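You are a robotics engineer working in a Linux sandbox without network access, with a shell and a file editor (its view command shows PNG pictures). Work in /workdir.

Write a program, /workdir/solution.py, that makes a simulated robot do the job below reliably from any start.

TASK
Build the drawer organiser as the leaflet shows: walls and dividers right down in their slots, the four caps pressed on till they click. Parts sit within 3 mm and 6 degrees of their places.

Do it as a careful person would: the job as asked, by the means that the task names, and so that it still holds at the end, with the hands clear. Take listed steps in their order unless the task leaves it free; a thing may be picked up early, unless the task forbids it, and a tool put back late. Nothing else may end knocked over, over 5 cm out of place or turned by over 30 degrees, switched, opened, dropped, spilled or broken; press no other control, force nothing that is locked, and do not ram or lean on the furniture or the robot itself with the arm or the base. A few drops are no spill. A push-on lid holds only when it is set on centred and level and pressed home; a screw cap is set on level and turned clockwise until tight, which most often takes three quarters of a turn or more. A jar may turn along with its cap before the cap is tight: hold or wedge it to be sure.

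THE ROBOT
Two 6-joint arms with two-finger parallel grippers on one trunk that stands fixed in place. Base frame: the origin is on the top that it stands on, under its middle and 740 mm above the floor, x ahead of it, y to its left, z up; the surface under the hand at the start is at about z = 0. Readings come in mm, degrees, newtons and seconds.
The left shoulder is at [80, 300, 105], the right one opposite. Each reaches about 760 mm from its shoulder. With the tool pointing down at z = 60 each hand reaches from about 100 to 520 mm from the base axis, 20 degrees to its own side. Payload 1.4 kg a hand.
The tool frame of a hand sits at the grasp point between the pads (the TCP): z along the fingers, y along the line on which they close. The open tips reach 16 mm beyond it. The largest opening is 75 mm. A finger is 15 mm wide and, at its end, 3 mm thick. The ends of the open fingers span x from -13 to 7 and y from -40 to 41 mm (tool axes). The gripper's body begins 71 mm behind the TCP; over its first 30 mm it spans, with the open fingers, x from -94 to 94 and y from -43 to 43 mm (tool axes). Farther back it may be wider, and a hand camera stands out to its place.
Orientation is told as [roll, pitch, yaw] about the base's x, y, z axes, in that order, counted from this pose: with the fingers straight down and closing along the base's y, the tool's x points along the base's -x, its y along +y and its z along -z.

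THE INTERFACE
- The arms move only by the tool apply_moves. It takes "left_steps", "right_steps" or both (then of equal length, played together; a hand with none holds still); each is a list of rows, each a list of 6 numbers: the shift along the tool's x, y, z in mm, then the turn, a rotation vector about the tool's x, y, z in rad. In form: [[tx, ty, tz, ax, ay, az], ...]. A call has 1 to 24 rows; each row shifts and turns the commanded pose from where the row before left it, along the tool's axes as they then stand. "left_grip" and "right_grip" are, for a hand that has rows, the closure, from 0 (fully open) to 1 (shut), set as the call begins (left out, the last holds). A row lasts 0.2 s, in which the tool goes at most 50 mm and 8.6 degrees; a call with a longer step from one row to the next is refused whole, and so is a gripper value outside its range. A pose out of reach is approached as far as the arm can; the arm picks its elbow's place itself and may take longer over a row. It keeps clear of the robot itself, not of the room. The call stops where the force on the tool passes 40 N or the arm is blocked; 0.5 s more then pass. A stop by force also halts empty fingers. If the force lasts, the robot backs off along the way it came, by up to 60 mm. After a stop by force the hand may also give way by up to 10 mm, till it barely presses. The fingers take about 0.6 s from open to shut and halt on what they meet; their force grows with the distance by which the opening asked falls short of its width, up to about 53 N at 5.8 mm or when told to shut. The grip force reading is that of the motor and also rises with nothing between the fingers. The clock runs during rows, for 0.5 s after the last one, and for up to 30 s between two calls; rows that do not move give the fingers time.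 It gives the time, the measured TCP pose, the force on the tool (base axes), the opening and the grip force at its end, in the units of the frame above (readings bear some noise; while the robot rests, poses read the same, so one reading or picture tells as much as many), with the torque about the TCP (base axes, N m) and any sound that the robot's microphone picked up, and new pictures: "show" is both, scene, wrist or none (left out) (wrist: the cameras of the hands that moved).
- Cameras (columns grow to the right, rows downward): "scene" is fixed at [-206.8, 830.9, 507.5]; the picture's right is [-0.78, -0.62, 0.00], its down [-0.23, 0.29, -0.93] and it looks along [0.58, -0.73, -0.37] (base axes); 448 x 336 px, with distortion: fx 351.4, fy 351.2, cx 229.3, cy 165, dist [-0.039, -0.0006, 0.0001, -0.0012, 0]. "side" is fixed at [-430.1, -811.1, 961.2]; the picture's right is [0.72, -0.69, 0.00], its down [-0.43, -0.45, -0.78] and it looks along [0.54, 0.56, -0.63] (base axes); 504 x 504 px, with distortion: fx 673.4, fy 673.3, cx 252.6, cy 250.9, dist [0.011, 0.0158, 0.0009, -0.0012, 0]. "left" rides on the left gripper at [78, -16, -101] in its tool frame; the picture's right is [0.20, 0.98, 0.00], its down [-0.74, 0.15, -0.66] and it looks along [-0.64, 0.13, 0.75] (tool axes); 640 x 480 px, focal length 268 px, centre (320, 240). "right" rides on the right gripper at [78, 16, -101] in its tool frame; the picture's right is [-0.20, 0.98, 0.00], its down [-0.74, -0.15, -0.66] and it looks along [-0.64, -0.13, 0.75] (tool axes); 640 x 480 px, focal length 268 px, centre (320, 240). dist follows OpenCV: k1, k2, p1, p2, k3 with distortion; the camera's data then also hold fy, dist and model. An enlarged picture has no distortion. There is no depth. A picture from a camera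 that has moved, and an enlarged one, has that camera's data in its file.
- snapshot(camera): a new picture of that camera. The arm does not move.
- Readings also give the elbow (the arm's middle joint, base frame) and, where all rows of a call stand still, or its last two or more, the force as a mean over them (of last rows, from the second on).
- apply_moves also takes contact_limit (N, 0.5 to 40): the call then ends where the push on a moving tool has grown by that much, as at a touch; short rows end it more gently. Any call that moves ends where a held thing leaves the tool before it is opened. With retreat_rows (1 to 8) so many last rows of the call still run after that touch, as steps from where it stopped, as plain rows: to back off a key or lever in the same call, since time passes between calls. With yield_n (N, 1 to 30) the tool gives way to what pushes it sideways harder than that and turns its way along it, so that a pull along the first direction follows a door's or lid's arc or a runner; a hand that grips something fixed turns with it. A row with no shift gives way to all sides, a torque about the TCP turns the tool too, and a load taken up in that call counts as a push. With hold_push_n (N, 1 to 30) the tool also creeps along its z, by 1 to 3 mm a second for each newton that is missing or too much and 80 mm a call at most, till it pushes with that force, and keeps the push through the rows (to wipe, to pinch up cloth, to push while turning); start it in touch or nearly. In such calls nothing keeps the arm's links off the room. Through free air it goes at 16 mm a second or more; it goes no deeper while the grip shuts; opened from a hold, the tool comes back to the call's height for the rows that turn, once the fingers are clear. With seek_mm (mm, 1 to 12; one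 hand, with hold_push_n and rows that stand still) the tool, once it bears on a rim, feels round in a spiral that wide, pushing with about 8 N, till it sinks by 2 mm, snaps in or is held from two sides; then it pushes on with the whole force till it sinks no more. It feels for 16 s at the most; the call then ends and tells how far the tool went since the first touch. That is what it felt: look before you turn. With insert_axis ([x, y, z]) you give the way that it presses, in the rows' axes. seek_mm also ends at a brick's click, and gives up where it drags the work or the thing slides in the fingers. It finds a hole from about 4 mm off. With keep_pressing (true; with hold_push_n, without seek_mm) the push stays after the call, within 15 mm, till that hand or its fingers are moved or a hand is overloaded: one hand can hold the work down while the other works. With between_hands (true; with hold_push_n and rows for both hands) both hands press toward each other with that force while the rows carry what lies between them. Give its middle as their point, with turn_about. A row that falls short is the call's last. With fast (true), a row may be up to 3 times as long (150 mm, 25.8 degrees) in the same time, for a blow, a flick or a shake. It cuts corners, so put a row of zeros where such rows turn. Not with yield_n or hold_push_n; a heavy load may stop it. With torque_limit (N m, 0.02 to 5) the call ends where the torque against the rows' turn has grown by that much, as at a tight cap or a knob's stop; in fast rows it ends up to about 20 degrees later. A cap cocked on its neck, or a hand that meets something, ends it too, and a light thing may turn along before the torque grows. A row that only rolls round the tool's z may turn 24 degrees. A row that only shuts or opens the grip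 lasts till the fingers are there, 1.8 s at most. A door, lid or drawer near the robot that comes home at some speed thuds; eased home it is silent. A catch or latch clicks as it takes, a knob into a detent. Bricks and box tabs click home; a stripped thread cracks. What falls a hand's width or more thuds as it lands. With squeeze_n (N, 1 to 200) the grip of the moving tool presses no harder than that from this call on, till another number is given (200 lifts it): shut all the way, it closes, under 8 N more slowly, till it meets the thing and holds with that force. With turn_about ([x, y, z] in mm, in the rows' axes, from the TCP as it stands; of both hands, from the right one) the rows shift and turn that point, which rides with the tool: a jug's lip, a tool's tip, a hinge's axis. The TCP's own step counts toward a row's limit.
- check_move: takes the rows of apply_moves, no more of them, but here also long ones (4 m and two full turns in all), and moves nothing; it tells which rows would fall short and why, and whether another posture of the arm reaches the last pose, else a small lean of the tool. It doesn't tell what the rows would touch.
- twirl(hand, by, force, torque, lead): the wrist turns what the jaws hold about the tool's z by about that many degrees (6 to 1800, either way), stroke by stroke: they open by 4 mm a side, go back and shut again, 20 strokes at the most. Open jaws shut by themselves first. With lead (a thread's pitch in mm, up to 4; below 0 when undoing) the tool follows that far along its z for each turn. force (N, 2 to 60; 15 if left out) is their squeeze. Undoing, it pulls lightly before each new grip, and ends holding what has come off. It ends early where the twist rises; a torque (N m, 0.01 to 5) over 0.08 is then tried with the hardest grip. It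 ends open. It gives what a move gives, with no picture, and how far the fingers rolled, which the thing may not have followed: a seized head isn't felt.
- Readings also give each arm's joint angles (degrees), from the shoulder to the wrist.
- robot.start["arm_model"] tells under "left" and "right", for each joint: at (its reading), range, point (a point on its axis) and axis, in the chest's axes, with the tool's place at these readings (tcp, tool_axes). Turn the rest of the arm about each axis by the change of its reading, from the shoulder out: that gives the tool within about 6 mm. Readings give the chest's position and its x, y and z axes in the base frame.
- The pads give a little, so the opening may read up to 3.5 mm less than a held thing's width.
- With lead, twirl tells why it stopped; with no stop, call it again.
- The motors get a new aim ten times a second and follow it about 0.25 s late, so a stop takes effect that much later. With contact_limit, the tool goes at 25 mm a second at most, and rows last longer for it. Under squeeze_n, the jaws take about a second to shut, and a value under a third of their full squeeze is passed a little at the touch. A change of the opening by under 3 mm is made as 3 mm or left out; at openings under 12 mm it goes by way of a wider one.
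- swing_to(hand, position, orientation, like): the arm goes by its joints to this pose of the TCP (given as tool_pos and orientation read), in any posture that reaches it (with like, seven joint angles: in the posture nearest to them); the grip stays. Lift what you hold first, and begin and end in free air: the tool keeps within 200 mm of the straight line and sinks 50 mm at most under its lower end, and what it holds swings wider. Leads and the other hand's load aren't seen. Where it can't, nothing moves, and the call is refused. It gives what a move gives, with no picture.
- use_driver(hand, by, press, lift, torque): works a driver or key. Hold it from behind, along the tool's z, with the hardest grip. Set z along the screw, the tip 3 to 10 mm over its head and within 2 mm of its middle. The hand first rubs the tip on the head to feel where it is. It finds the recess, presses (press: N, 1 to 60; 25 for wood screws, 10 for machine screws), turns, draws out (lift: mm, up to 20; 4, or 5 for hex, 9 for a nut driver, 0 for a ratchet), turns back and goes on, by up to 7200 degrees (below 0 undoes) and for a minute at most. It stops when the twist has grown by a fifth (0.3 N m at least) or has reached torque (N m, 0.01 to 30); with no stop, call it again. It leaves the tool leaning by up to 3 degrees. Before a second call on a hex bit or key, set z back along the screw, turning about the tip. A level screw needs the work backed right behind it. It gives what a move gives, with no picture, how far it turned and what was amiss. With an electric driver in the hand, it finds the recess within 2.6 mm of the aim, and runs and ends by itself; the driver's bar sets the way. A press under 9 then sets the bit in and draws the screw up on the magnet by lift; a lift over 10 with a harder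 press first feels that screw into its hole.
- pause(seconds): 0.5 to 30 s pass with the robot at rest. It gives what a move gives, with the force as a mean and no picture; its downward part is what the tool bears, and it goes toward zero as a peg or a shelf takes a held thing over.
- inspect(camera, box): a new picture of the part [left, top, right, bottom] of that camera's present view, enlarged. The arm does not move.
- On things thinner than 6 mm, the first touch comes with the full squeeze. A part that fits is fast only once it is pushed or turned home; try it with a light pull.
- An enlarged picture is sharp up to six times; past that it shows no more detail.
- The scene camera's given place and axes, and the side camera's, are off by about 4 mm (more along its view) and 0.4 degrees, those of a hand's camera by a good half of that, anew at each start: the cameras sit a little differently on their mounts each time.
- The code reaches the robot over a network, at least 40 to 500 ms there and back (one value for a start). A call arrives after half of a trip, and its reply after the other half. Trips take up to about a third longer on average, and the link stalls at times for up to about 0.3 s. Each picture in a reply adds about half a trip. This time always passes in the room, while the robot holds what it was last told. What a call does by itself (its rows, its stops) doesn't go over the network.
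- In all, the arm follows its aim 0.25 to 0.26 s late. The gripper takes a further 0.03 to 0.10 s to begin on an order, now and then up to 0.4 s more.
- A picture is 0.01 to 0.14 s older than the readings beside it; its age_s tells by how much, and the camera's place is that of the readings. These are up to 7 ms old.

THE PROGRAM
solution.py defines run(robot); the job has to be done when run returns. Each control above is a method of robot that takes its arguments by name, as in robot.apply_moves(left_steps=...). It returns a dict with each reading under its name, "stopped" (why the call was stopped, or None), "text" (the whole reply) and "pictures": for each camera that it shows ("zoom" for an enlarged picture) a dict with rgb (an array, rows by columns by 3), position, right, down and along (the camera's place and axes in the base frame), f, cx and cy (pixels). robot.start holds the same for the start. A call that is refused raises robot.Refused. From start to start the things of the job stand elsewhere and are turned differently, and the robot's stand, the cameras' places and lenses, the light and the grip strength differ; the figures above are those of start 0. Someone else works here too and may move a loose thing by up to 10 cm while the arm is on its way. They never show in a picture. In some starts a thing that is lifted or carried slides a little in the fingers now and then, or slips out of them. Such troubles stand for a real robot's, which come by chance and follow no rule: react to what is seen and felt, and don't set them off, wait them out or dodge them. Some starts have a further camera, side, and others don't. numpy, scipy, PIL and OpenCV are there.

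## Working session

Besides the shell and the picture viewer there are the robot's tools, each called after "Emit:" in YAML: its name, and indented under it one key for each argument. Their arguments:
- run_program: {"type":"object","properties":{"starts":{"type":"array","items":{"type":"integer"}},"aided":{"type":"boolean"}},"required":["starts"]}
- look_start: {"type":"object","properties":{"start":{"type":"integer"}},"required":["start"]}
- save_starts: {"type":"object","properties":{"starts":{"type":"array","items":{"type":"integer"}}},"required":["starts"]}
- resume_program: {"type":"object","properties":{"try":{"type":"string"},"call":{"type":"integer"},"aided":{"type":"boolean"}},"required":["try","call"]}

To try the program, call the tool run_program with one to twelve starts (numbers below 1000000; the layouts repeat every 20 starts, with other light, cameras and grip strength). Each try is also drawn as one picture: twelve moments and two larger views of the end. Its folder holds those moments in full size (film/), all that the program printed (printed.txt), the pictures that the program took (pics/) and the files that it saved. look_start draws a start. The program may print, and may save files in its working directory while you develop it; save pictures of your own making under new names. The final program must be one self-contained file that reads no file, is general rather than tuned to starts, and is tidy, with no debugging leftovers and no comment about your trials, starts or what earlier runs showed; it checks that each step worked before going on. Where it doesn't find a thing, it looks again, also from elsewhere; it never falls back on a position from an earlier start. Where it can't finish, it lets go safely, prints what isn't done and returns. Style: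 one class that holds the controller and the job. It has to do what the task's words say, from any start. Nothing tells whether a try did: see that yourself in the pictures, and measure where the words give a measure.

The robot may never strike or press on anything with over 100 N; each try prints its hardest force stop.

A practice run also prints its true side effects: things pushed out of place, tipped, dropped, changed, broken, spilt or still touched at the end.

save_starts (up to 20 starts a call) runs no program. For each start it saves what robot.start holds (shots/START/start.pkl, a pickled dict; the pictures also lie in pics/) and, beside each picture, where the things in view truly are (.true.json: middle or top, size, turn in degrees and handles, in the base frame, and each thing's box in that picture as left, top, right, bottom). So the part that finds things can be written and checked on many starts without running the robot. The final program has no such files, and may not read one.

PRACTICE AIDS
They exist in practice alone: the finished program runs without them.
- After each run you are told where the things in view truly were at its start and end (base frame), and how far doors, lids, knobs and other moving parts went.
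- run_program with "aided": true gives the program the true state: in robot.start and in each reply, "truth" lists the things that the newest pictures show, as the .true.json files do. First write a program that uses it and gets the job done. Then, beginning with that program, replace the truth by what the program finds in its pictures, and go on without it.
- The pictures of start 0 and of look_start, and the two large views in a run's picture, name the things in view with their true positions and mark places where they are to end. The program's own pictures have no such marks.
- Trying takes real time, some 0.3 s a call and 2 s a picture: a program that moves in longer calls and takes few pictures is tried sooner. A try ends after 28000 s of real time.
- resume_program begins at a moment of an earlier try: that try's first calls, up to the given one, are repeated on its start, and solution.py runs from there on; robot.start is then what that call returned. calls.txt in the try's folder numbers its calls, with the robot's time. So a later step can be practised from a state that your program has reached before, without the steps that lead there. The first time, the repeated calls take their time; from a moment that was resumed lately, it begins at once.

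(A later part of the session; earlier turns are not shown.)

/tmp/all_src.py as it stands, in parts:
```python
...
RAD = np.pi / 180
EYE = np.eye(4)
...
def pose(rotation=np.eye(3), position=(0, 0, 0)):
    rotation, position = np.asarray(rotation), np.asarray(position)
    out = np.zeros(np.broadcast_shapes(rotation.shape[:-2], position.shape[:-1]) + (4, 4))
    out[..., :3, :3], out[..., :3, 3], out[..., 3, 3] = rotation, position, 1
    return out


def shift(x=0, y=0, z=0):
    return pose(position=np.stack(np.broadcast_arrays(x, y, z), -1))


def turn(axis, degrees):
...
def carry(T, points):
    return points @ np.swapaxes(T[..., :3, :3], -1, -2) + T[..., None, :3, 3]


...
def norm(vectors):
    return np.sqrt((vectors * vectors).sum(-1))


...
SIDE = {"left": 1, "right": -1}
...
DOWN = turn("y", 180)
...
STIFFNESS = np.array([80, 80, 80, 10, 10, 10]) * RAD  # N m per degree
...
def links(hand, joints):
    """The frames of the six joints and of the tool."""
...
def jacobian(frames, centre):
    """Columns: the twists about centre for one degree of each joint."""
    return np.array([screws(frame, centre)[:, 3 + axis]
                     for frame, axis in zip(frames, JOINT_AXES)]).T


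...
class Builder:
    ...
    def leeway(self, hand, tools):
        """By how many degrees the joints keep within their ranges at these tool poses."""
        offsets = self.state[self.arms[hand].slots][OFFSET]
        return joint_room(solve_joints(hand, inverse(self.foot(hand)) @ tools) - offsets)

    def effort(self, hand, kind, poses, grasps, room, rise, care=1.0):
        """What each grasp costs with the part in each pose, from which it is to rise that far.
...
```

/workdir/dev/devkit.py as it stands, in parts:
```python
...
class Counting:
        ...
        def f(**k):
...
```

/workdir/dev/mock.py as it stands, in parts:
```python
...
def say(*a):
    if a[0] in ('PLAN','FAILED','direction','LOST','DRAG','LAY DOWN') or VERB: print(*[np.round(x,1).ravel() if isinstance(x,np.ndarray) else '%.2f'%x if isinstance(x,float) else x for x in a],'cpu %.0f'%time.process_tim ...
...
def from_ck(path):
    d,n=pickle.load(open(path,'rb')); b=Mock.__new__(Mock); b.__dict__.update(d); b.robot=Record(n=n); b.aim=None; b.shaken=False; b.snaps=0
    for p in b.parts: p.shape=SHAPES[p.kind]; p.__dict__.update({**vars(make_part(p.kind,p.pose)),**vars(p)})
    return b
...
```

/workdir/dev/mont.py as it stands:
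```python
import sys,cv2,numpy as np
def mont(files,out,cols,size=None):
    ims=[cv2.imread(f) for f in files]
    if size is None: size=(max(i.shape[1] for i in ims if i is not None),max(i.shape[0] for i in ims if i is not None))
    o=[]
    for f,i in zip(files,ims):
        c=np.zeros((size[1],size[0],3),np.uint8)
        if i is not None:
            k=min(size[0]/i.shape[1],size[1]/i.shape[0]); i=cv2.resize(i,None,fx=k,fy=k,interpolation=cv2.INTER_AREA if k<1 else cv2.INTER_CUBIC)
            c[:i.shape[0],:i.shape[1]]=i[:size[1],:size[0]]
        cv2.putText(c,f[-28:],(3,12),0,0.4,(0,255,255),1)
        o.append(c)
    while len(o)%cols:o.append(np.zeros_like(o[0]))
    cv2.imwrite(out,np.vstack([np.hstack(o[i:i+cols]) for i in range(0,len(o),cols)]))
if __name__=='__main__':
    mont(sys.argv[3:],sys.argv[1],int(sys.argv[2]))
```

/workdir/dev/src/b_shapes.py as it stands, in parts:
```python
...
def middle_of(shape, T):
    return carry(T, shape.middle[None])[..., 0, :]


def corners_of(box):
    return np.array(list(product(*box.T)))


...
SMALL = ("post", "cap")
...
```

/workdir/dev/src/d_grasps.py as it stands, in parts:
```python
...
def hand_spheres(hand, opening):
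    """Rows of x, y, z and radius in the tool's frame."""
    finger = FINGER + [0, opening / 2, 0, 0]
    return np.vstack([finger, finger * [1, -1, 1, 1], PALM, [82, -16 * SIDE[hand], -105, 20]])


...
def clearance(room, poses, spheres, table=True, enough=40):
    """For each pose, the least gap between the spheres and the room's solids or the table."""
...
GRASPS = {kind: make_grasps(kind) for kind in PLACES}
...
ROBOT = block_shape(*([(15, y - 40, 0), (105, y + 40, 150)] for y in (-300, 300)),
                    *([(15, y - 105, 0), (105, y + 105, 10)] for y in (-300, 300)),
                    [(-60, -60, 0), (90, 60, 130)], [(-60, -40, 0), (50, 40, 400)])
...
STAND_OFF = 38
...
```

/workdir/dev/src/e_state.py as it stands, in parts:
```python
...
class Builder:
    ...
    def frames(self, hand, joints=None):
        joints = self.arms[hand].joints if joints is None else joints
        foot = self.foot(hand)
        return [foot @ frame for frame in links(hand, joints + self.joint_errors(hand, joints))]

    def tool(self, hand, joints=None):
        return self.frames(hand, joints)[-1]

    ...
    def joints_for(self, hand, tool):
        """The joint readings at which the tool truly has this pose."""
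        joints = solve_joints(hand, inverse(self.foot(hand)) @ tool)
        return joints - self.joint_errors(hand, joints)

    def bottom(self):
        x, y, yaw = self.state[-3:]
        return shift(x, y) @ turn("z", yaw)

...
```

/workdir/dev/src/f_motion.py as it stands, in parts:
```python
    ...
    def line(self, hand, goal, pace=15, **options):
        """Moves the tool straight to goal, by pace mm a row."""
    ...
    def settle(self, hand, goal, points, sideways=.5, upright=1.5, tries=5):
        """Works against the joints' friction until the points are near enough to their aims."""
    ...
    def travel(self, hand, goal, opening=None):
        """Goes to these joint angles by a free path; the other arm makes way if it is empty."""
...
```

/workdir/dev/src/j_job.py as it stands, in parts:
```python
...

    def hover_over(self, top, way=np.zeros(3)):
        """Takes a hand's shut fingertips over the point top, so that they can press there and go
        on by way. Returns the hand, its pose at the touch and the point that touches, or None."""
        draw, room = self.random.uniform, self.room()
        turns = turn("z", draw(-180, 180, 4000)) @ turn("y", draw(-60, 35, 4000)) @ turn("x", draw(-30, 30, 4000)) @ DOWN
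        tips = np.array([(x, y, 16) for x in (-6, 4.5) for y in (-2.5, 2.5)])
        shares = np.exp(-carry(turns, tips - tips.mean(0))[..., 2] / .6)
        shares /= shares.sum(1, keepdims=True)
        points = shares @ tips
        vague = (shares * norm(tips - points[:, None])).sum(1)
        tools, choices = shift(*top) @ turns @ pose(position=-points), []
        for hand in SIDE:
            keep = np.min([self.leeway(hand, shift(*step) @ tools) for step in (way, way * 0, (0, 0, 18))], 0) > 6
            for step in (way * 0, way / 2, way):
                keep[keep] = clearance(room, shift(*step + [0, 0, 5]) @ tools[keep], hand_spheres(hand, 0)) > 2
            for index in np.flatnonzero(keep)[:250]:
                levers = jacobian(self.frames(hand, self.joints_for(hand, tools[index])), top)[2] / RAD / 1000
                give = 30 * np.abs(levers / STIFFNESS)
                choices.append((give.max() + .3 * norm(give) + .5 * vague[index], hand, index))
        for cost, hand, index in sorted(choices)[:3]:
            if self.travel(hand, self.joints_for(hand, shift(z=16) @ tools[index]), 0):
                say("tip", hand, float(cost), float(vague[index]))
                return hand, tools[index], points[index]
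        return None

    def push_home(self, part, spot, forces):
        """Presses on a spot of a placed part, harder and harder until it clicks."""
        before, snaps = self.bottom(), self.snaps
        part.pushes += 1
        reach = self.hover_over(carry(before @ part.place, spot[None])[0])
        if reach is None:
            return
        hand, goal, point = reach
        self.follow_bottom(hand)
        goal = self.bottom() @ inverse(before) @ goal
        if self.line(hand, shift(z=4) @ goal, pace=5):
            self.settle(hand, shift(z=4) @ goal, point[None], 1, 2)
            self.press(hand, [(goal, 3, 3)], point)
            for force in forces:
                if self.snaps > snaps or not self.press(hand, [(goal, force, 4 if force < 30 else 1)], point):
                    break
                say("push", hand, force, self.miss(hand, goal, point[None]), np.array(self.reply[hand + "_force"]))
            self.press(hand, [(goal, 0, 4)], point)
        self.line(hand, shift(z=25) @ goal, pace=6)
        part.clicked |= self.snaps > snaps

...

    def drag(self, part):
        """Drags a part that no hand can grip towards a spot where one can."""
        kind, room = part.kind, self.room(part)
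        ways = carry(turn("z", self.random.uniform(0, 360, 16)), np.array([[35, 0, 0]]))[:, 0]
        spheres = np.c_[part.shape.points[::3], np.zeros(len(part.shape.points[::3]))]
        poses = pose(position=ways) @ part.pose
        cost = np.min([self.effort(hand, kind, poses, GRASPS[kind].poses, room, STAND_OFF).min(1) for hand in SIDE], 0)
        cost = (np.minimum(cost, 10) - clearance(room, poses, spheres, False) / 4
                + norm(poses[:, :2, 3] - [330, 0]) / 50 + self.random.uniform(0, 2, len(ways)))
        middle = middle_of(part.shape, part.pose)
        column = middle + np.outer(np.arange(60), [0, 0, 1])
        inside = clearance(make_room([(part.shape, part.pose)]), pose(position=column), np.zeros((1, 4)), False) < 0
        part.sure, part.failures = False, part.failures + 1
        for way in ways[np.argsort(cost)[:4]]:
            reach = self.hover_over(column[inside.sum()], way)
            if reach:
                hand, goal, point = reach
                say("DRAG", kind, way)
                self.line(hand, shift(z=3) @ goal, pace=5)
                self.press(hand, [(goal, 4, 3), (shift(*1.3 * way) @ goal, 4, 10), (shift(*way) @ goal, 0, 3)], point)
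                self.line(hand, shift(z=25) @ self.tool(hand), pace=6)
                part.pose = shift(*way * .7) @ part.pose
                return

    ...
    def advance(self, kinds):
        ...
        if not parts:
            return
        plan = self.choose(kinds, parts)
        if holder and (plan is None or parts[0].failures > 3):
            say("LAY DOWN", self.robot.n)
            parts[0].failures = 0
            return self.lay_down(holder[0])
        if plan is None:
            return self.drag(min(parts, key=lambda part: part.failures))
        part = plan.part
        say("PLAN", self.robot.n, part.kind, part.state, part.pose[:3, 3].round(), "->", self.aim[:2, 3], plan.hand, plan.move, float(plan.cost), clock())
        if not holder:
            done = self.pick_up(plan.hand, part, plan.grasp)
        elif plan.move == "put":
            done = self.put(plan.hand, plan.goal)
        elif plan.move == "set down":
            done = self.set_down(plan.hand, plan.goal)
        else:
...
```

```bash
cd /workdir/dev; cat devkit.py main.py res.py mkres.sh build.sh mock.py sy.py dbg.py
```

```text
# ======================================= dev only
import pickle, time, os
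np.set_printoptions(precision=2,suppress=True,linewidth=190); cv2.setNumThreads(1)
class Counting:
    def __init__(s,r): s.r=r; s.n=0; s.start=r.start; s.Refused=r.Refused; s.truth=r.start.get('truth'); s.log=[]
    def __getattr__(s,name):
        def f(**k):
            s.n+=1; r=getattr(s.r,name)(**k); s.truth=r.get('truth') or s.truth
            with open('log.txt','a') as o:
                hs=[h for h in SIDE if h+'_steps' in k]
                o.write('%d %s '%(s.n,name)+' '.join('%s rows %d pos %s F %s M %s w %s J %s'%(h,len(k[h+'_steps']),r[h+'_tool_pos'],r[h+'_force'],r[h+'_moment'],r[h+'_grip_width'],r[h+'_joint angles']) for h in hs)+' '+' / '.join(l for l in r['text'].split('\n') if not l.startswith(('left_','right_','chest','time','truth')))[:300]+'\n')
            if r.get('stopped'): say('[%d] STOP'%s.n,r['stopped'])
            for l in r['text'].split('\n'):
                if 'sound' in l or 'hear' in l: say('[%d]'%s.n,l)
            return r
        return f
def canvas(v,k=1,g=.7): return cv2.resize(np.uint8(255*np.clip(v.image[...,::-1]/255.,0,1)**g),None,fx=k,fy=k,interpolation=cv2.INTER_CUBIC)
def overlay(v,pieces,col=(0,255,0),r=5):
    img=canvas(v)
    for i,(sh,T) in enumerate(pieces):
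        ix=visible_edges(v,sh,T,pieces[:i]+pieces[i+1:])
        for u in project(v,carry(T,sh.points[ix]))[0]: cv2.circle(img,tuple(np.int32(u*8)),r,col,-1,cv2.LINE_AA,3)
    return img
def deg(x): return np.r_[x[:3],x[3:]/RAD]
T0=time.time(); CKS=set()
def clock(): return 't%.0f cpu%.0f'%((time.time()-T0)/60,time.process_time())
def say(*a):
    with open('say.txt','a') as o: print(*[np.round(x,1).ravel() if isinstance(x,np.ndarray) else '%.2f'%x if isinstance(x,float) else x for x in a],file=o)
def checkpoint(b,name):
    if name in CKS: return
    CKS.add(name); pickle.dump(({k:v for k,v in b.__dict__.items() if k not in('robot','reply')},b.robot.n),open(f'ck_{name}.pkl','wb')); say('checkpoint',name,b.robot.n,clock())
def restore(b,path):
    d,n=pickle.load(open(path,'rb')); b.__dict__.update(d); b.robot.n=n
def verdict(b):
    checkpoint(b,'end'); print('failed',open('say.txt').read().count('FAILED'))
def pack(v):
    d={k:x for k,x in vars(v).items() if k not in('image','distances','gold','free','between')}
    d.update({k:cv2.imencode('.png',np.uint8(np.clip(getattr(v,k)+.5*(k=='image'),0,255)))[1] for k in('image','free','between')}); return d
def shot(b,vs,pieces,tag,prior=None,others=()):
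    cv2.imwrite('o%04d_%s.jpg'%(b.robot.n,tag),np.hstack([overlay(v,pieces) for v in vs[-4:]]))
    kind=[k for k in SHAPES if SHAPES[k].radius==pieces[0][0].radius]
    if prior is not None: pickle.dump(dict(views=[pack(v) for v in vs],kind=kind[0],prior=prior,fit=pieces[0][1],others=[(s.boxes,s.solids,T) for s,T in others],truth=b.robot.truth,bottom=b.bottom(),tools={h:b.tool(h) for h in SIDE}),open('v%04d_%s.pkl'%(b.robot.n,tag),'wb'))
FAILS=[0]; MAXFAIL=9
def failed(b):
    say('FAILED',b.robot.n); FAILS[0]+=1
    if FAILS[0]>=MAXFAIL: raise RuntimeError('too many failures (dev)')
def resume(robot,path):
    b=Builder(Counting(robot)); restore(b,path)
    for p in b.parts: p.shape=SHAPES[p.kind]; p.__dict__.update({**vars(make_part(p.kind,p.pose)),**vars(p)})
    b.racks=[(RACKS[i][0],T) for i,(_,T) in enumerate(b.racks)]; b.assembly=joined([(SHAPES['bottom'],EYE)]+[(p.shape,p.place) for p in b.parts if p.state=='placed'])
    Builder.get_bearings=Builder.survey=Builder.choose_direction=lambda s:0
    return b
def run(robot):
    b=Builder(Counting(robot))
    try: b.run()
    finally: verdict(b)
def run(robot):
    b=resume(robot,CK)
    try: b.run()
    finally: verdict(b)
#!/bin/bash
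# mkres.sh RUNDIR CKNAME : build a resuming program, print the call number
cd /workdir/dev; echo "CK='/workdir/runs/$1/ck_$2.pkl'" > ck.py; ./build.sh ck.py ${3:-res.py}; grep "checkpoint $2" ../runs/$1/say.txt
#!/bin/bash
# build.sh [extra files appended after devkit]; without arguments: the final program
cd /workdir/dev
if [ $# = 0 ]; then cat src/*.py > ../solution.py; else cat src/*.py devkit.py "$@" > ../solution.py; fi
python3 -m py_compile ../solution.py && wc -l ../solution.py
# kinematic mock: runs the job logic from a checkpoint with perfect motion and no vision
from dbg import *
import sys, __main__
def say(*a):
    if a[0] in ('PLAN','FAILED','direction','LOST','DRAG','LAY DOWN') or VERB: print(*[np.round(x,1).ravel() if isinstance(x,np.ndarray) else '%.2f'%x if isinstance(x,float) else x for x in a],'cpu %.0f'%time.process_time(),flush=True)
import dbg
VERB=False
dbg.say=say; dbg.clock=lambda:''; dbg.failed=lambda b:say('FAILED'); dbg.shot=lambda *a:0; dbg.checkpoint=lambda *a:0; dbg.deg=lambda x:np.r_[x[:3],x[3:]/RAD]
class Mock(Builder):
    def send(s,hand,commands=(),still=0,opening=None,**o):
        arm=s.arms[hand]; s.robot.n+=1
        for c in commands: arm.command=c
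        j=solve_joints(hand,arm.command)
        assert np.isfinite(j).all()
        s.note_joints(hand,j); s.reply={'stopped':None,'text':'snap',hand+'_force':[0,0,0]}
        if opening is not None: arm.opening=opening if opening>0 else getattr(s,'wanted',0)
        return True
    def grip(s,hand,part,grasp):
        w=widths(part.kind,grasp); s.wanted=w-.9
        try: return Builder.grip(s,hand,part,grasp)
        finally: s.wanted=0
    def view(s,*a): return None
    def sight(s,hand,part): part.pose=s.whereabouts(part); return True
    def check_hold(s,*a): return True
    def follow_bottom(s,*a): return True
    def examine(s,part,T,quick=False): return Record(pose=part.pose)
    def view_assembly(s): return [1]
    def check_seat(s,*a): return Record(quality=1,count=99,heights=np.zeros(2))
    def press(s,hand,stages,point,**o):
        s.snaps+=stages[0][1]>10
        return Builder.press(s,hand,stages,point,**o)
def from_ck(path):
    d,n=pickle.load(open(path,'rb')); b=Mock.__new__(Mock); b.__dict__.update(d); b.robot=Record(n=n); b.aim=None; b.shaken=False; b.snaps=0
    for p in b.parts: p.shape=SHAPES[p.kind]; p.__dict__.update({**vars(make_part(p.kind,p.pose)),**vars(p)})
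    return b
if __name__=='__main__':
    b=from_ck(sys.argv[1]); b.get_bearings=b.survey=lambda:0
    b.run()
# sy.py RUN [from [to]] [-v]: condensed say.txt
import re,sys,glob
a=[x for x in sys.argv[1:] if x!='-v']; v='-v' in sys.argv
lo=int(a[1]) if len(a)>1 else 0; hi=int(a[2]) if len(a)>2 else 10**6
for d in sorted(glob.glob('/workdir/runs/'+a[0]+'*')):
    print('==',d[14:]); on=lo==0
    for l in open(d+'/say.txt'):
        m=re.match(r'PLAN (\d+)',l)
        if m: on=lo<=int(m.group(1))<hi
        if on and (v or not l.startswith(('lower','over','in ','plate','grip miss','width','witness','rack')) and not (l.startswith('hold') and 'SLID' not in l)): print(re.sub(r' +',' ',l.strip()).replace('[ ','[')[:130])
import glob,pickle,os,time
HERE=os.path.dirname(os.path.abspath('/workdir/dev/dbg.py'))
open('/tmp/all_src.py','w').write(''.join(open(f).read() for f in sorted(glob.glob('/workdir/dev/src/*.py'))))
exec(compile(open('/tmp/all_src.py').read(),'/tmp/all_src.py','exec'))
np.set_printoptions(precision=2,suppress=True,linewidth=190); cv2.setNumThreads(1)
def canvas(v,k=1,g=.7): return cv2.resize(np.uint8(255*np.clip(v.image[...,::-1]/255.,0,1)**g),None,fx=k,fy=k,interpolation=cv2.INTER_CUBIC)
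def draw(v,pieces,k=1,img=None,col=(0,255,0),r=6):
    if img is None: img=canvas(v,k)
    for i,(sh,T) in enumerate(pieces):
        ix=visible_edges(v,sh,T,pieces[:i]+pieces[i+1:])
        for u in project(v,carry(T,sh.points[ix]))[0]: cv2.circle(img,tuple(np.int32(((u+.5)*k-.5)*8)),r,col,-1,cv2.LINE_AA,3)
    return img
def grid(ims,cols,out='/workdir/dev/m.png',size=None):
    if size: ims=[cv2.resize(i,size,interpolation=cv2.INTER_AREA) for i in ims]
    ims=list(ims)
    while len(ims)%cols: ims.append(ims[0]*0)
    cv2.imwrite(out,np.vstack([np.hstack(ims[i:i+cols]) for i in range(0,len(ims),cols)]))
def survey(s): return pickle.load(open(glob.glob(f'/workdir/runs/00[78]_start{s}/log.pkl')[0],'rb'))
def plane(v,T,x0,x1,y0,y1,k):
    X,Y=np.meshgrid(np.arange(x0,x1,1/k),np.arange(y1,y0,-1/k)); u=project(v,carry(T,np.dstack([X,Y,0*X])))[0]
    return cv2.remap(canvas(v),np.float32(u),None,cv2.INTER_CUBIC)
```

```bash
cd /workdir/dev; export OMP_NUM_THREADS=1 OPENBLAS_NUM_THREADS=1; ls ../runs | tail -12; ls ../runs/031_start107 | grep -v '^[ov]0' ; ls ../shots/7 ../shots/7/pics; python3 sy.py 031_start107 | grep -v '^sight\|^hold' | cut -c1-140 | tail -50
```

```text
029_start111
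029_start112
029_start117
029_start118
029_start119
030_start101
030_start107
031_start101
031_start107
032_start1
033_start101
034_start101
calls.txt
ck_capcap.pkl
ck_crosider.pkl
ck_end.pkl
ck_longider.pkl
ck_longwall.pkl
ck_postpost.pkl
film.png
log.txt
o1000_hold.jpg
o1001_hover.jpg
o1017_hold.jpg
o1018_hover.jpg
o1033_hold.jpg
o1034_hover.jpg
o1045_hold.jpg
o1046_hover.jpg
o1063_hold.jpg
o1064_hover.jpg
o1075_hold.jpg
o1076_hover.jpg
o1092_hold.jpg
o1093_hover.jpg
o1107_hold.jpg
o1108_hover.jpg
o1122_hold.jpg
o1123_hover.jpg
o1135_hold.jpg
o1136_hover.jpg
o1150_hold.jpg
o1151_hover.jpg
o1164_hold.jpg
o1165_hover.jpg
o1180_hold.jpg
o1181_hover.jpg
o1196_hold.jpg
o1197_hover.jpg
o1211_hold.jpg
o1212_hover.jpg
o1225_hold.jpg
o1226_hover.jpg
o1243_hold.jpg
o1244_hover.jpg
o1261_hold.jpg
o1262_hover.jpg
o1276_hold.jpg
o1277_hover.jpg
o1288_hold.jpg
o1289_hover.jpg
o1302_hold.jpg
o1303_hover.jpg
o1337_sight.jpg
o1345_hold.jpg
o1348_hold.jpg
o1358_sight.jpg
o1409_sight.jpg
o1414_hold.jpg
o1417_hold.jpg
o1418_hover.jpg
o1428_hold.jpg
o1429_hover.jpg
printed.txt
say.txt
solution.py
../shots/7:
pics
start.pkl

../shots/7/pics:
000_left.json
000_left.png
000_left.true.json
000_right.json
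000_right.png
000_right.true.json
000_scene.json
000_scene.png
000_scene.true.json
000_side.json
000_side.png
000_side.true.json
PLAN 678 cross divider held [340. -255. 11.] -> [-70.2 0. ] right put 1.21
PLAN 704 cross divider loose [349. -302. 11.] -> [-16. 0.] right put 2.41
PLAN 715 cross divider held [350. -302. 10.] -> [-16. 0.] right put 1.34
PLAN 735 cross divider loose [358. -350. 11.] -> [45.8 0. ] right put 3.24
PLAN 745 cross divider held [361. -349. 11.] -> [45.8 0. ] right put 1.86
checkpoint capcap 765 cpu 116.65
examine cap [444.4 460.2 18.1] q 0.76 mg 122.82 col 0.86 tilt 5.02
examine cap [493. 364. 18.2] q 0.51 mg 113.71 col 0.82 tilt 5.46
examine cap [492.9 364.5 17.5] q 0.82 mg 122.22 col 0.89 tilt 1.50
examine cap [462.4 318. 19. ] q 0.73 mg 115.98 col 0.87 tilt 10.86
examine cap [524.8 192.7 7.8] q 0.74 mg 86.13 col 0.79 tilt 41.60
PLAN 802 cap loose [493. 365. 17.] -> [-123. -88.] left put 6.33
PLAN 809 cap held [497. 369. 15.] -> [123. -88.] left put 8.23
FAILED 849
PLAN 849 cap held [497. 369. 15.] -> [123. -88.] left put 10.09
FAILED 891
PLAN 891 cap held [497. 369. 15.] -> [123. -88.] left put 13.35
FAILED 927
PLAN 927 cap held [497. 369. 15.] -> [123. -88.] left put 16.78
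[984] heard: snap
push left 12.35 25 True [-4.1 0.7 -8. ] [-3.8 0.7 22. ]
PLAN 986 cap loose [444. 461. 17.] -> [-123. -88.] left put 6.40
PLAN 997 cap held [446. 461. 15.] -> [-123. 88.] left put 3.55
FAILED 1043
PLAN 1043 cap held [446. 461. 15.] -> [-123. 88.] left put 6.69
FAILED 1090
PLAN 1090 cap held [446. 461. 15.] -> [-123. 88.] left put 9.69
FAILED 1133
PLAN 1133 cap held [446. 461. 15.] -> [-123. 88.] left put 12.70
FAILED 1178
PLAN 1178 cap held [446. 461. 15.] -> [-123. 88.] left put 15.70
FAILED 1223
PLAN 1223 cap held [446. 461. 15.] -> [-123. 88.] left put 18.71
FAILED 1274
PLAN 1274 cap held [446. 461. 15.] -> [-123. 88.] left put 21.72
[1331] heard: snap
push right 9.15 30 True [-2. -0.9 -6.9] [-0.6 -1.7 25.3]
PLAN 1333 cap loose [462. 319. 17.] -> [-123. -88.] left set down 10.89
PLAN 1345 cap held [461. 318. 17.] -> [-123. -88.] left set down 8.27
set down [-0.8 -0.3 -1.5 0. 0. -0.1]
PLAN 1353 cap loose [227. 115. 8.] -> [-123. -88.] right put 3.81
FAILED 1358
examine cap [226.8 115.2 8.2] q 0.00 mg 2.10 col 0.31 tilt 106.11
examine cap [251.1 29.5 12.1] q 0.74 mg 57.19 col 0.85 tilt 90.31
examine cap [523.9 200. 17.6] q 0.75 mg 98.19 col 0.88 tilt 44.55
PLAN 1404 cap loose [254. 28. 11.] -> [-123. -88.] right put 6.88
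PLAN 1414 cap held [252. 27. 11.] -> [-123. -88.] right put 5.62
[1448] STOP stopped in row 3 (right hand): the arm was blocked (hand on something outside); the commanded pose is now the measured
push right 14.28 35 False [0.8 2.3 0.9] [-2. -0.1 0. ]
checkpoint end 1449 cpu 197.15
```

```bash
cd /workdir/dev; export OMP_NUM_THREADS=1 OPENBLAS_NUM_THREADS=1; cat > t.py <<'E'
from mock import *
for ck in ('../runs/030_start107/ck_postpost.pkl','../runs/031_start107/ck_postpost.pkl'):
    b=from_ck(ck); print(ck, b.state[-3:], [f[1][:3,3] for f in b.fixtures])
    for p in b.parts:
        if p.kind in SMALL: print(p.kind,p.state,p.sure,middle_of(p.shape,p.pose),np.degrees(np.arccos(p.pose[2,2])).round())
E
python3 t.py
```

```text
../runs/030_start107/ck_postpost.pkl [429.99  51.09 448.3 ] [array([531.54, 469.18,  -1.37])]
post loose True [398.85 381.27  42.23] 0.0
post loose True [397.95 319.41  42.13] 0.0
post loose True [399.95 443.83  42.18] 1.0
post loose True [397.48 257.06  41.68] 1.0
cap loose False [444.68 461.12  18.51] 4.0
cap loose True [493.57 364.54  18.24] 2.0
cap loose True [463.09 318.63  18.82] 1.0
cap loose True [525.1  193.55   7.94] 43.0
../runs/031_start107/ck_postpost.pkl [429.66  50.52 448.38] [array([531.13, 469.15,  -1.76])]
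post loose True [398.42 380.62  42.15] 0.0
post loose True [397.55 318.82  41.76] 0.0
post loose True [399.51 443.46  42.14] 1.0
post loose True [397.1  256.44  41.72] 0.0
cap loose False [444.44 460.17  18.11] 4.0
cap loose True [493.04 363.95  18.24] 2.0
cap loose True [462.4  318.    18.96] 1.0
cap loose True [524.79 192.75   7.75] 43.0
```

```bash
cd /workdir/dev; export OMP_NUM_THREADS=1 OPENBLAS_NUM_THREADS=1; cat > top.py <<'E'
# top view of a builder's world
from mock import *
def top(b,k=1.0,extra=()):
    W,H=int(1300*k),int(750*k); img=np.full((H,W,3),255,np.uint8)
    def px(p): return np.int32(np.c_[(650-p[:,1])*k,(780-p[:,0])*k])
    pieces=[(b.assembly,b.bottom(),(200,100,0)),(ROBOT,EYE,(0,0,0))]+[(s,T,(0,120,120)) for s,T in b.racks]+[(s,T,(160,160,160)) for s,T in b.fixtures]+[(p.shape,p.pose,(0,0,220) if p.kind=='cap' else (0,130,0)) for p in b.parts if p.state=='loose']+list(extra)
    for s,T,c in pieces:
        for box in s.solids: cv2.polylines(img,[cv2.convexHull(px(carry(T,corners_of(box))))],True,c,1)
    return img
if __name__=='__main__': cv2.imwrite('m.png',top(from_ck(sys.argv[1])))
E
python3 top.py ../runs/031_start107/ck_postpost.pkl; python3 mont.py m2.png 2 ../shots/7/pics/000_scene.png ../shots/7/pics/000_left.png
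```

```text
(no output)
```

View /workdir/dev/m.png

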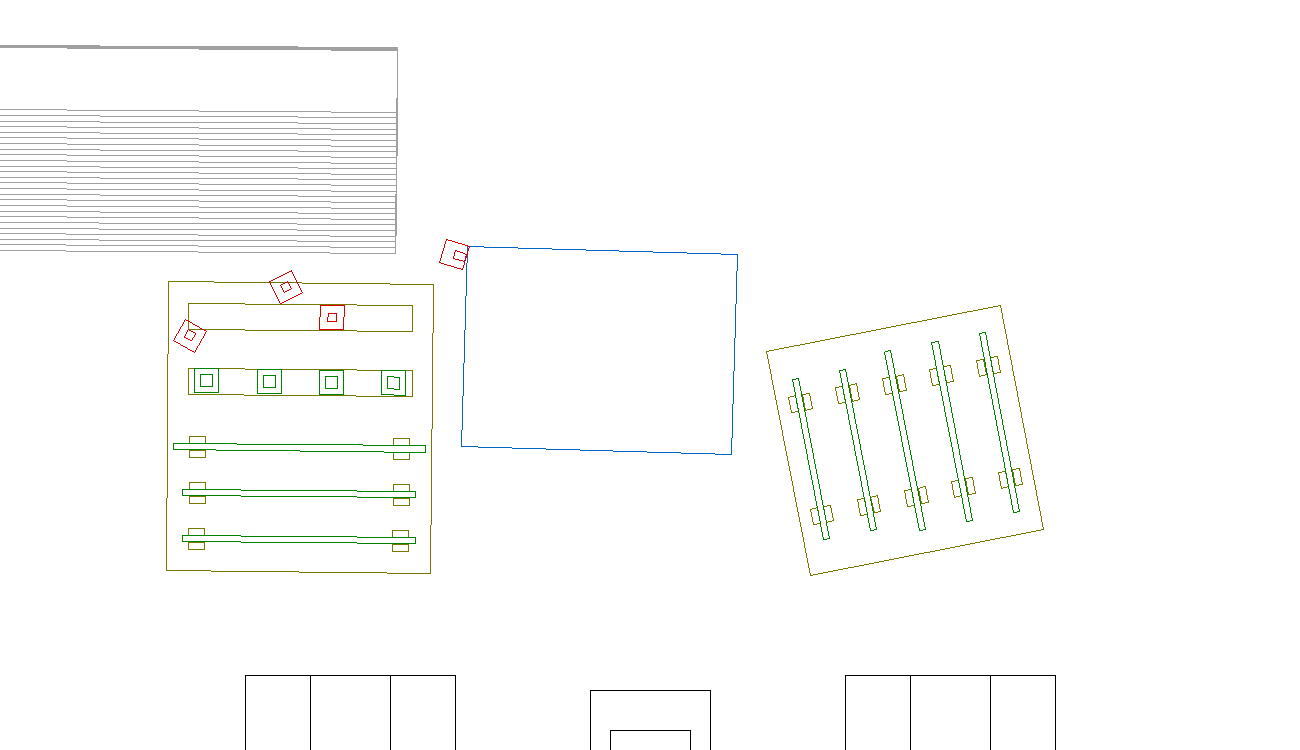

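```bash
cd /workdir/dev; export OMP_NUM_THREADS=1 OPENBLAS_NUM_THREADS=1; python3 - <<'E'
s=open('src/j_job.py').read()
a=s.index('    def hover_over('); b=s.index('    def push_home(')
s=s[:a]+'''    def hover_over(self, top, way=np.zeros(3), moved=None):
        """Takes a hand's shut fingertips over the point top, so that they can come down there and
        push a part on by way. Returns the hand, its pose at top and the point that touches, or None."""
        draw = self.random.uniform
        turns = turn("z", draw(-180, 180, 4000)) @ turn("y", draw(-60, 35, 4000)) @ turn("x", draw(-30, 30, 4000)) @ DOWN
        tips = np.array([(x, y, 16) for x in (-6, 4.5) for y in (-2.5, 2.5)])
        shares = np.exp(-carry(turns, tips - tips.mean(0))[..., 2] / .6)
        shares /= shares.sum(1, keepdims=True)
        points = shares @ tips
        vague = (shares * norm(tips - points[:, None])).sum(1)
        tools, choices = shift(*top) @ turns @ pose(position=-points), []
        for hand in SIDE:
            keep = np.min([self.leeway(hand, shift(*step) @ tools) for step in (way, way * 0, (0, 0, 18))], 0) > 6
            for share in np.linspace(0, 1, 4 if moved else 1):
                keep[keep] = clearance(self.room(moved if share else None), shift(*share * way + [0, 0, 5]) @ tools[keep],
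                                       hand_spheres(hand, 0)) > 2
            for index in np.flatnonzero(keep)[:250]:
                levers = jacobian(self.frames(hand, self.joints_for(hand, tools[index])), top)[2] / RAD / 1000
                give = 30 * np.abs(levers / STIFFNESS)
                choices.append((give.max() + .3 * norm(give) + .5 * vague[index], hand, index))
        for cost, hand, index in sorted(choices)[:3]:
            if self.travel(hand, self.joints_for(hand, shift(z=16) @ tools[index]), 0):
                say("tip", hand, float(cost), float(vague[index]))
                return hand, tools[index], points[index]
        return None

'''+s[b:]
a=s.index('    def drag('); b=s.index('    # ----',a)
s=s[:a]+'''    def nudge(self, part):
        """Pushes a part that no hand can grip towards a spot where one can."""
        room, middle, draw = self.room(part), middle_of(part.shape, part.pose), self.random.uniform
        points = carry(part.pose, part.shape.points[::3]) - middle
        ways = (turn("z", draw(0, 360, 60)) @ shift(draw(20, 70, 60)))[:, :3, 3]
        free = np.min([clearance(room, pose(position=middle + share * ways + [0, 0, 3]),
                                 np.c_[points, 0 * points[:, 0]], False) for share in (.25, .5, .75, 1)], 0)
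        cost = np.min([self.effort(hand, part.kind, pose(position=ways) @ part.pose, GRASPS[part.kind].poses,
                                   room, STAND_OFF).min(1) for hand in SIDE], 0)
        cost = np.minimum(cost, 12) - 4 * np.minimum(free, 0) + norm(middle + ways - [330, 0, 0]) / 15
        for way in ways[np.argsort(cost)[:25]]:
            heading, gap = way / norm(way), 12
            start = middle + heading * ((points @ heading).min() - gap)
            start[2] += min(0, points[:, 2].min() + 9) - 3
            reach = self.hover_over(start, way + gap * heading, part)
            if reach:
                hand, goal = reach[0], shift(z=3) @ reach[1]
                say("NUDGE", part.kind, way)
                if self.line(hand, goal, pace=5):
                    self.settle(hand, goal, reach[2][None], 2, 1)
                    self.line(hand, shift(*way + gap * heading) @ goal, pace=4)
                self.line(hand, shift(z=STAND_OFF) @ self.tool(hand), pace=6)
                part.pose = shift(*way * .7) @ part.pose
                return

'''+s[b:]
s=s.replace('''            return self.drag(min(parts, key=lambda part: part.failures))
''','''            part = min(loose, key=lambda part: (part.sure, part.failures))
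            if part.sure and part.failures:
                self.nudge(part)
            part.sure, part.failures = False, part.failures + 1
            return
''')
open('src/j_job.py','w').write(s)
s=open('mock.py').read()
s=s.replace("'DRAG'","'NUDGE'").replace("        assert np.isfinite(j).all()\n","        if not np.isfinite(j).all(): arm.command=links(hand,arm.joints)[-1]; return False\n")
open('mock.py','w').write(s)
E
time python3 mock.py ../runs/030_start107/ck_postpost.pkl | tail -22
```

```text
PLAN 249 long wall loose [241. 353.   9.] -> [ 0. 88.] left put 1.63  cpu 16
PLAN 256 long wall held [241. 353.   9.] -> [ 0. 88.] left put 1.05  cpu 16
PLAN 266 short wall loose [ 332. -208.    9.] -> [123.   0.] right put 6.21  cpu 16
PLAN 274 short wall held [ 332. -208.    9.] -> [123.   0.] right put 3.42  cpu 16
PLAN 284 long divider loose [333. 352.   9.] -> [0. 0.] left put 2.12  cpu 16
PLAN 292 long divider held [333. 352.   9.] -> [0. 0.] left put 1.41  cpu 16
PLAN 303 cross divider loose [ 341. -255.    9.] -> [-70.2   0. ] right put 2.13  cpu 17
PLAN 311 cross divider held [ 341. -255.    9.] -> [-70.2   0. ] right put 1.20  cpu 17
PLAN 323 cross divider loose [ 350. -302.   10.] -> [-16.   0.] right put 2.41  cpu 17
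PLAN 330 cross divider held [ 350. -302.   10.] -> [-16.   0.] right put 1.31  cpu 17
PLAN 343 cross divider loose [ 359. -349.   10.] -> [45.8  0. ] right put 3.22  cpu 17
PLAN 350 cross divider held [ 359. -349.   10.] -> [45.8  0. ] right put 1.83  cpu 17
PLAN 362 cap loose [494. 365.  18.] -> [-123.  -88.] left put 6.10  cpu 18
PLAN 370 cap held [494. 365.  18.] -> [-123.  -88.] left put 3.05  cpu 18
PLAN 385 cap loose [463. 319.  19.] -> [123. -88.] left put 3.90  cpu 19
PLAN 393 cap held [463. 319.  19.] -> [123. -88.] left put 1.67  cpu 19
PLAN 408 cap loose [445. 461.  18.] -> [-123.   88.] left put 3.93  cpu 20
PLAN 415 cap held [445. 461.  18.] -> [-123.   88.] left put 2.84  cpu 20
NUDGE cap [-58.5   3.4   0. ] cpu 21
PLAN 436 cap loose [484. 196.   8.] -> [123.  88.] left put 5.53  cpu 21
PLAN 443 cap held [484. 196.   8.] -> [123.  88.] left put 2.37  cpu 22
The organiser is built.
real	0m23.515s
user	0m22.035s
sys	0m0.377s
```

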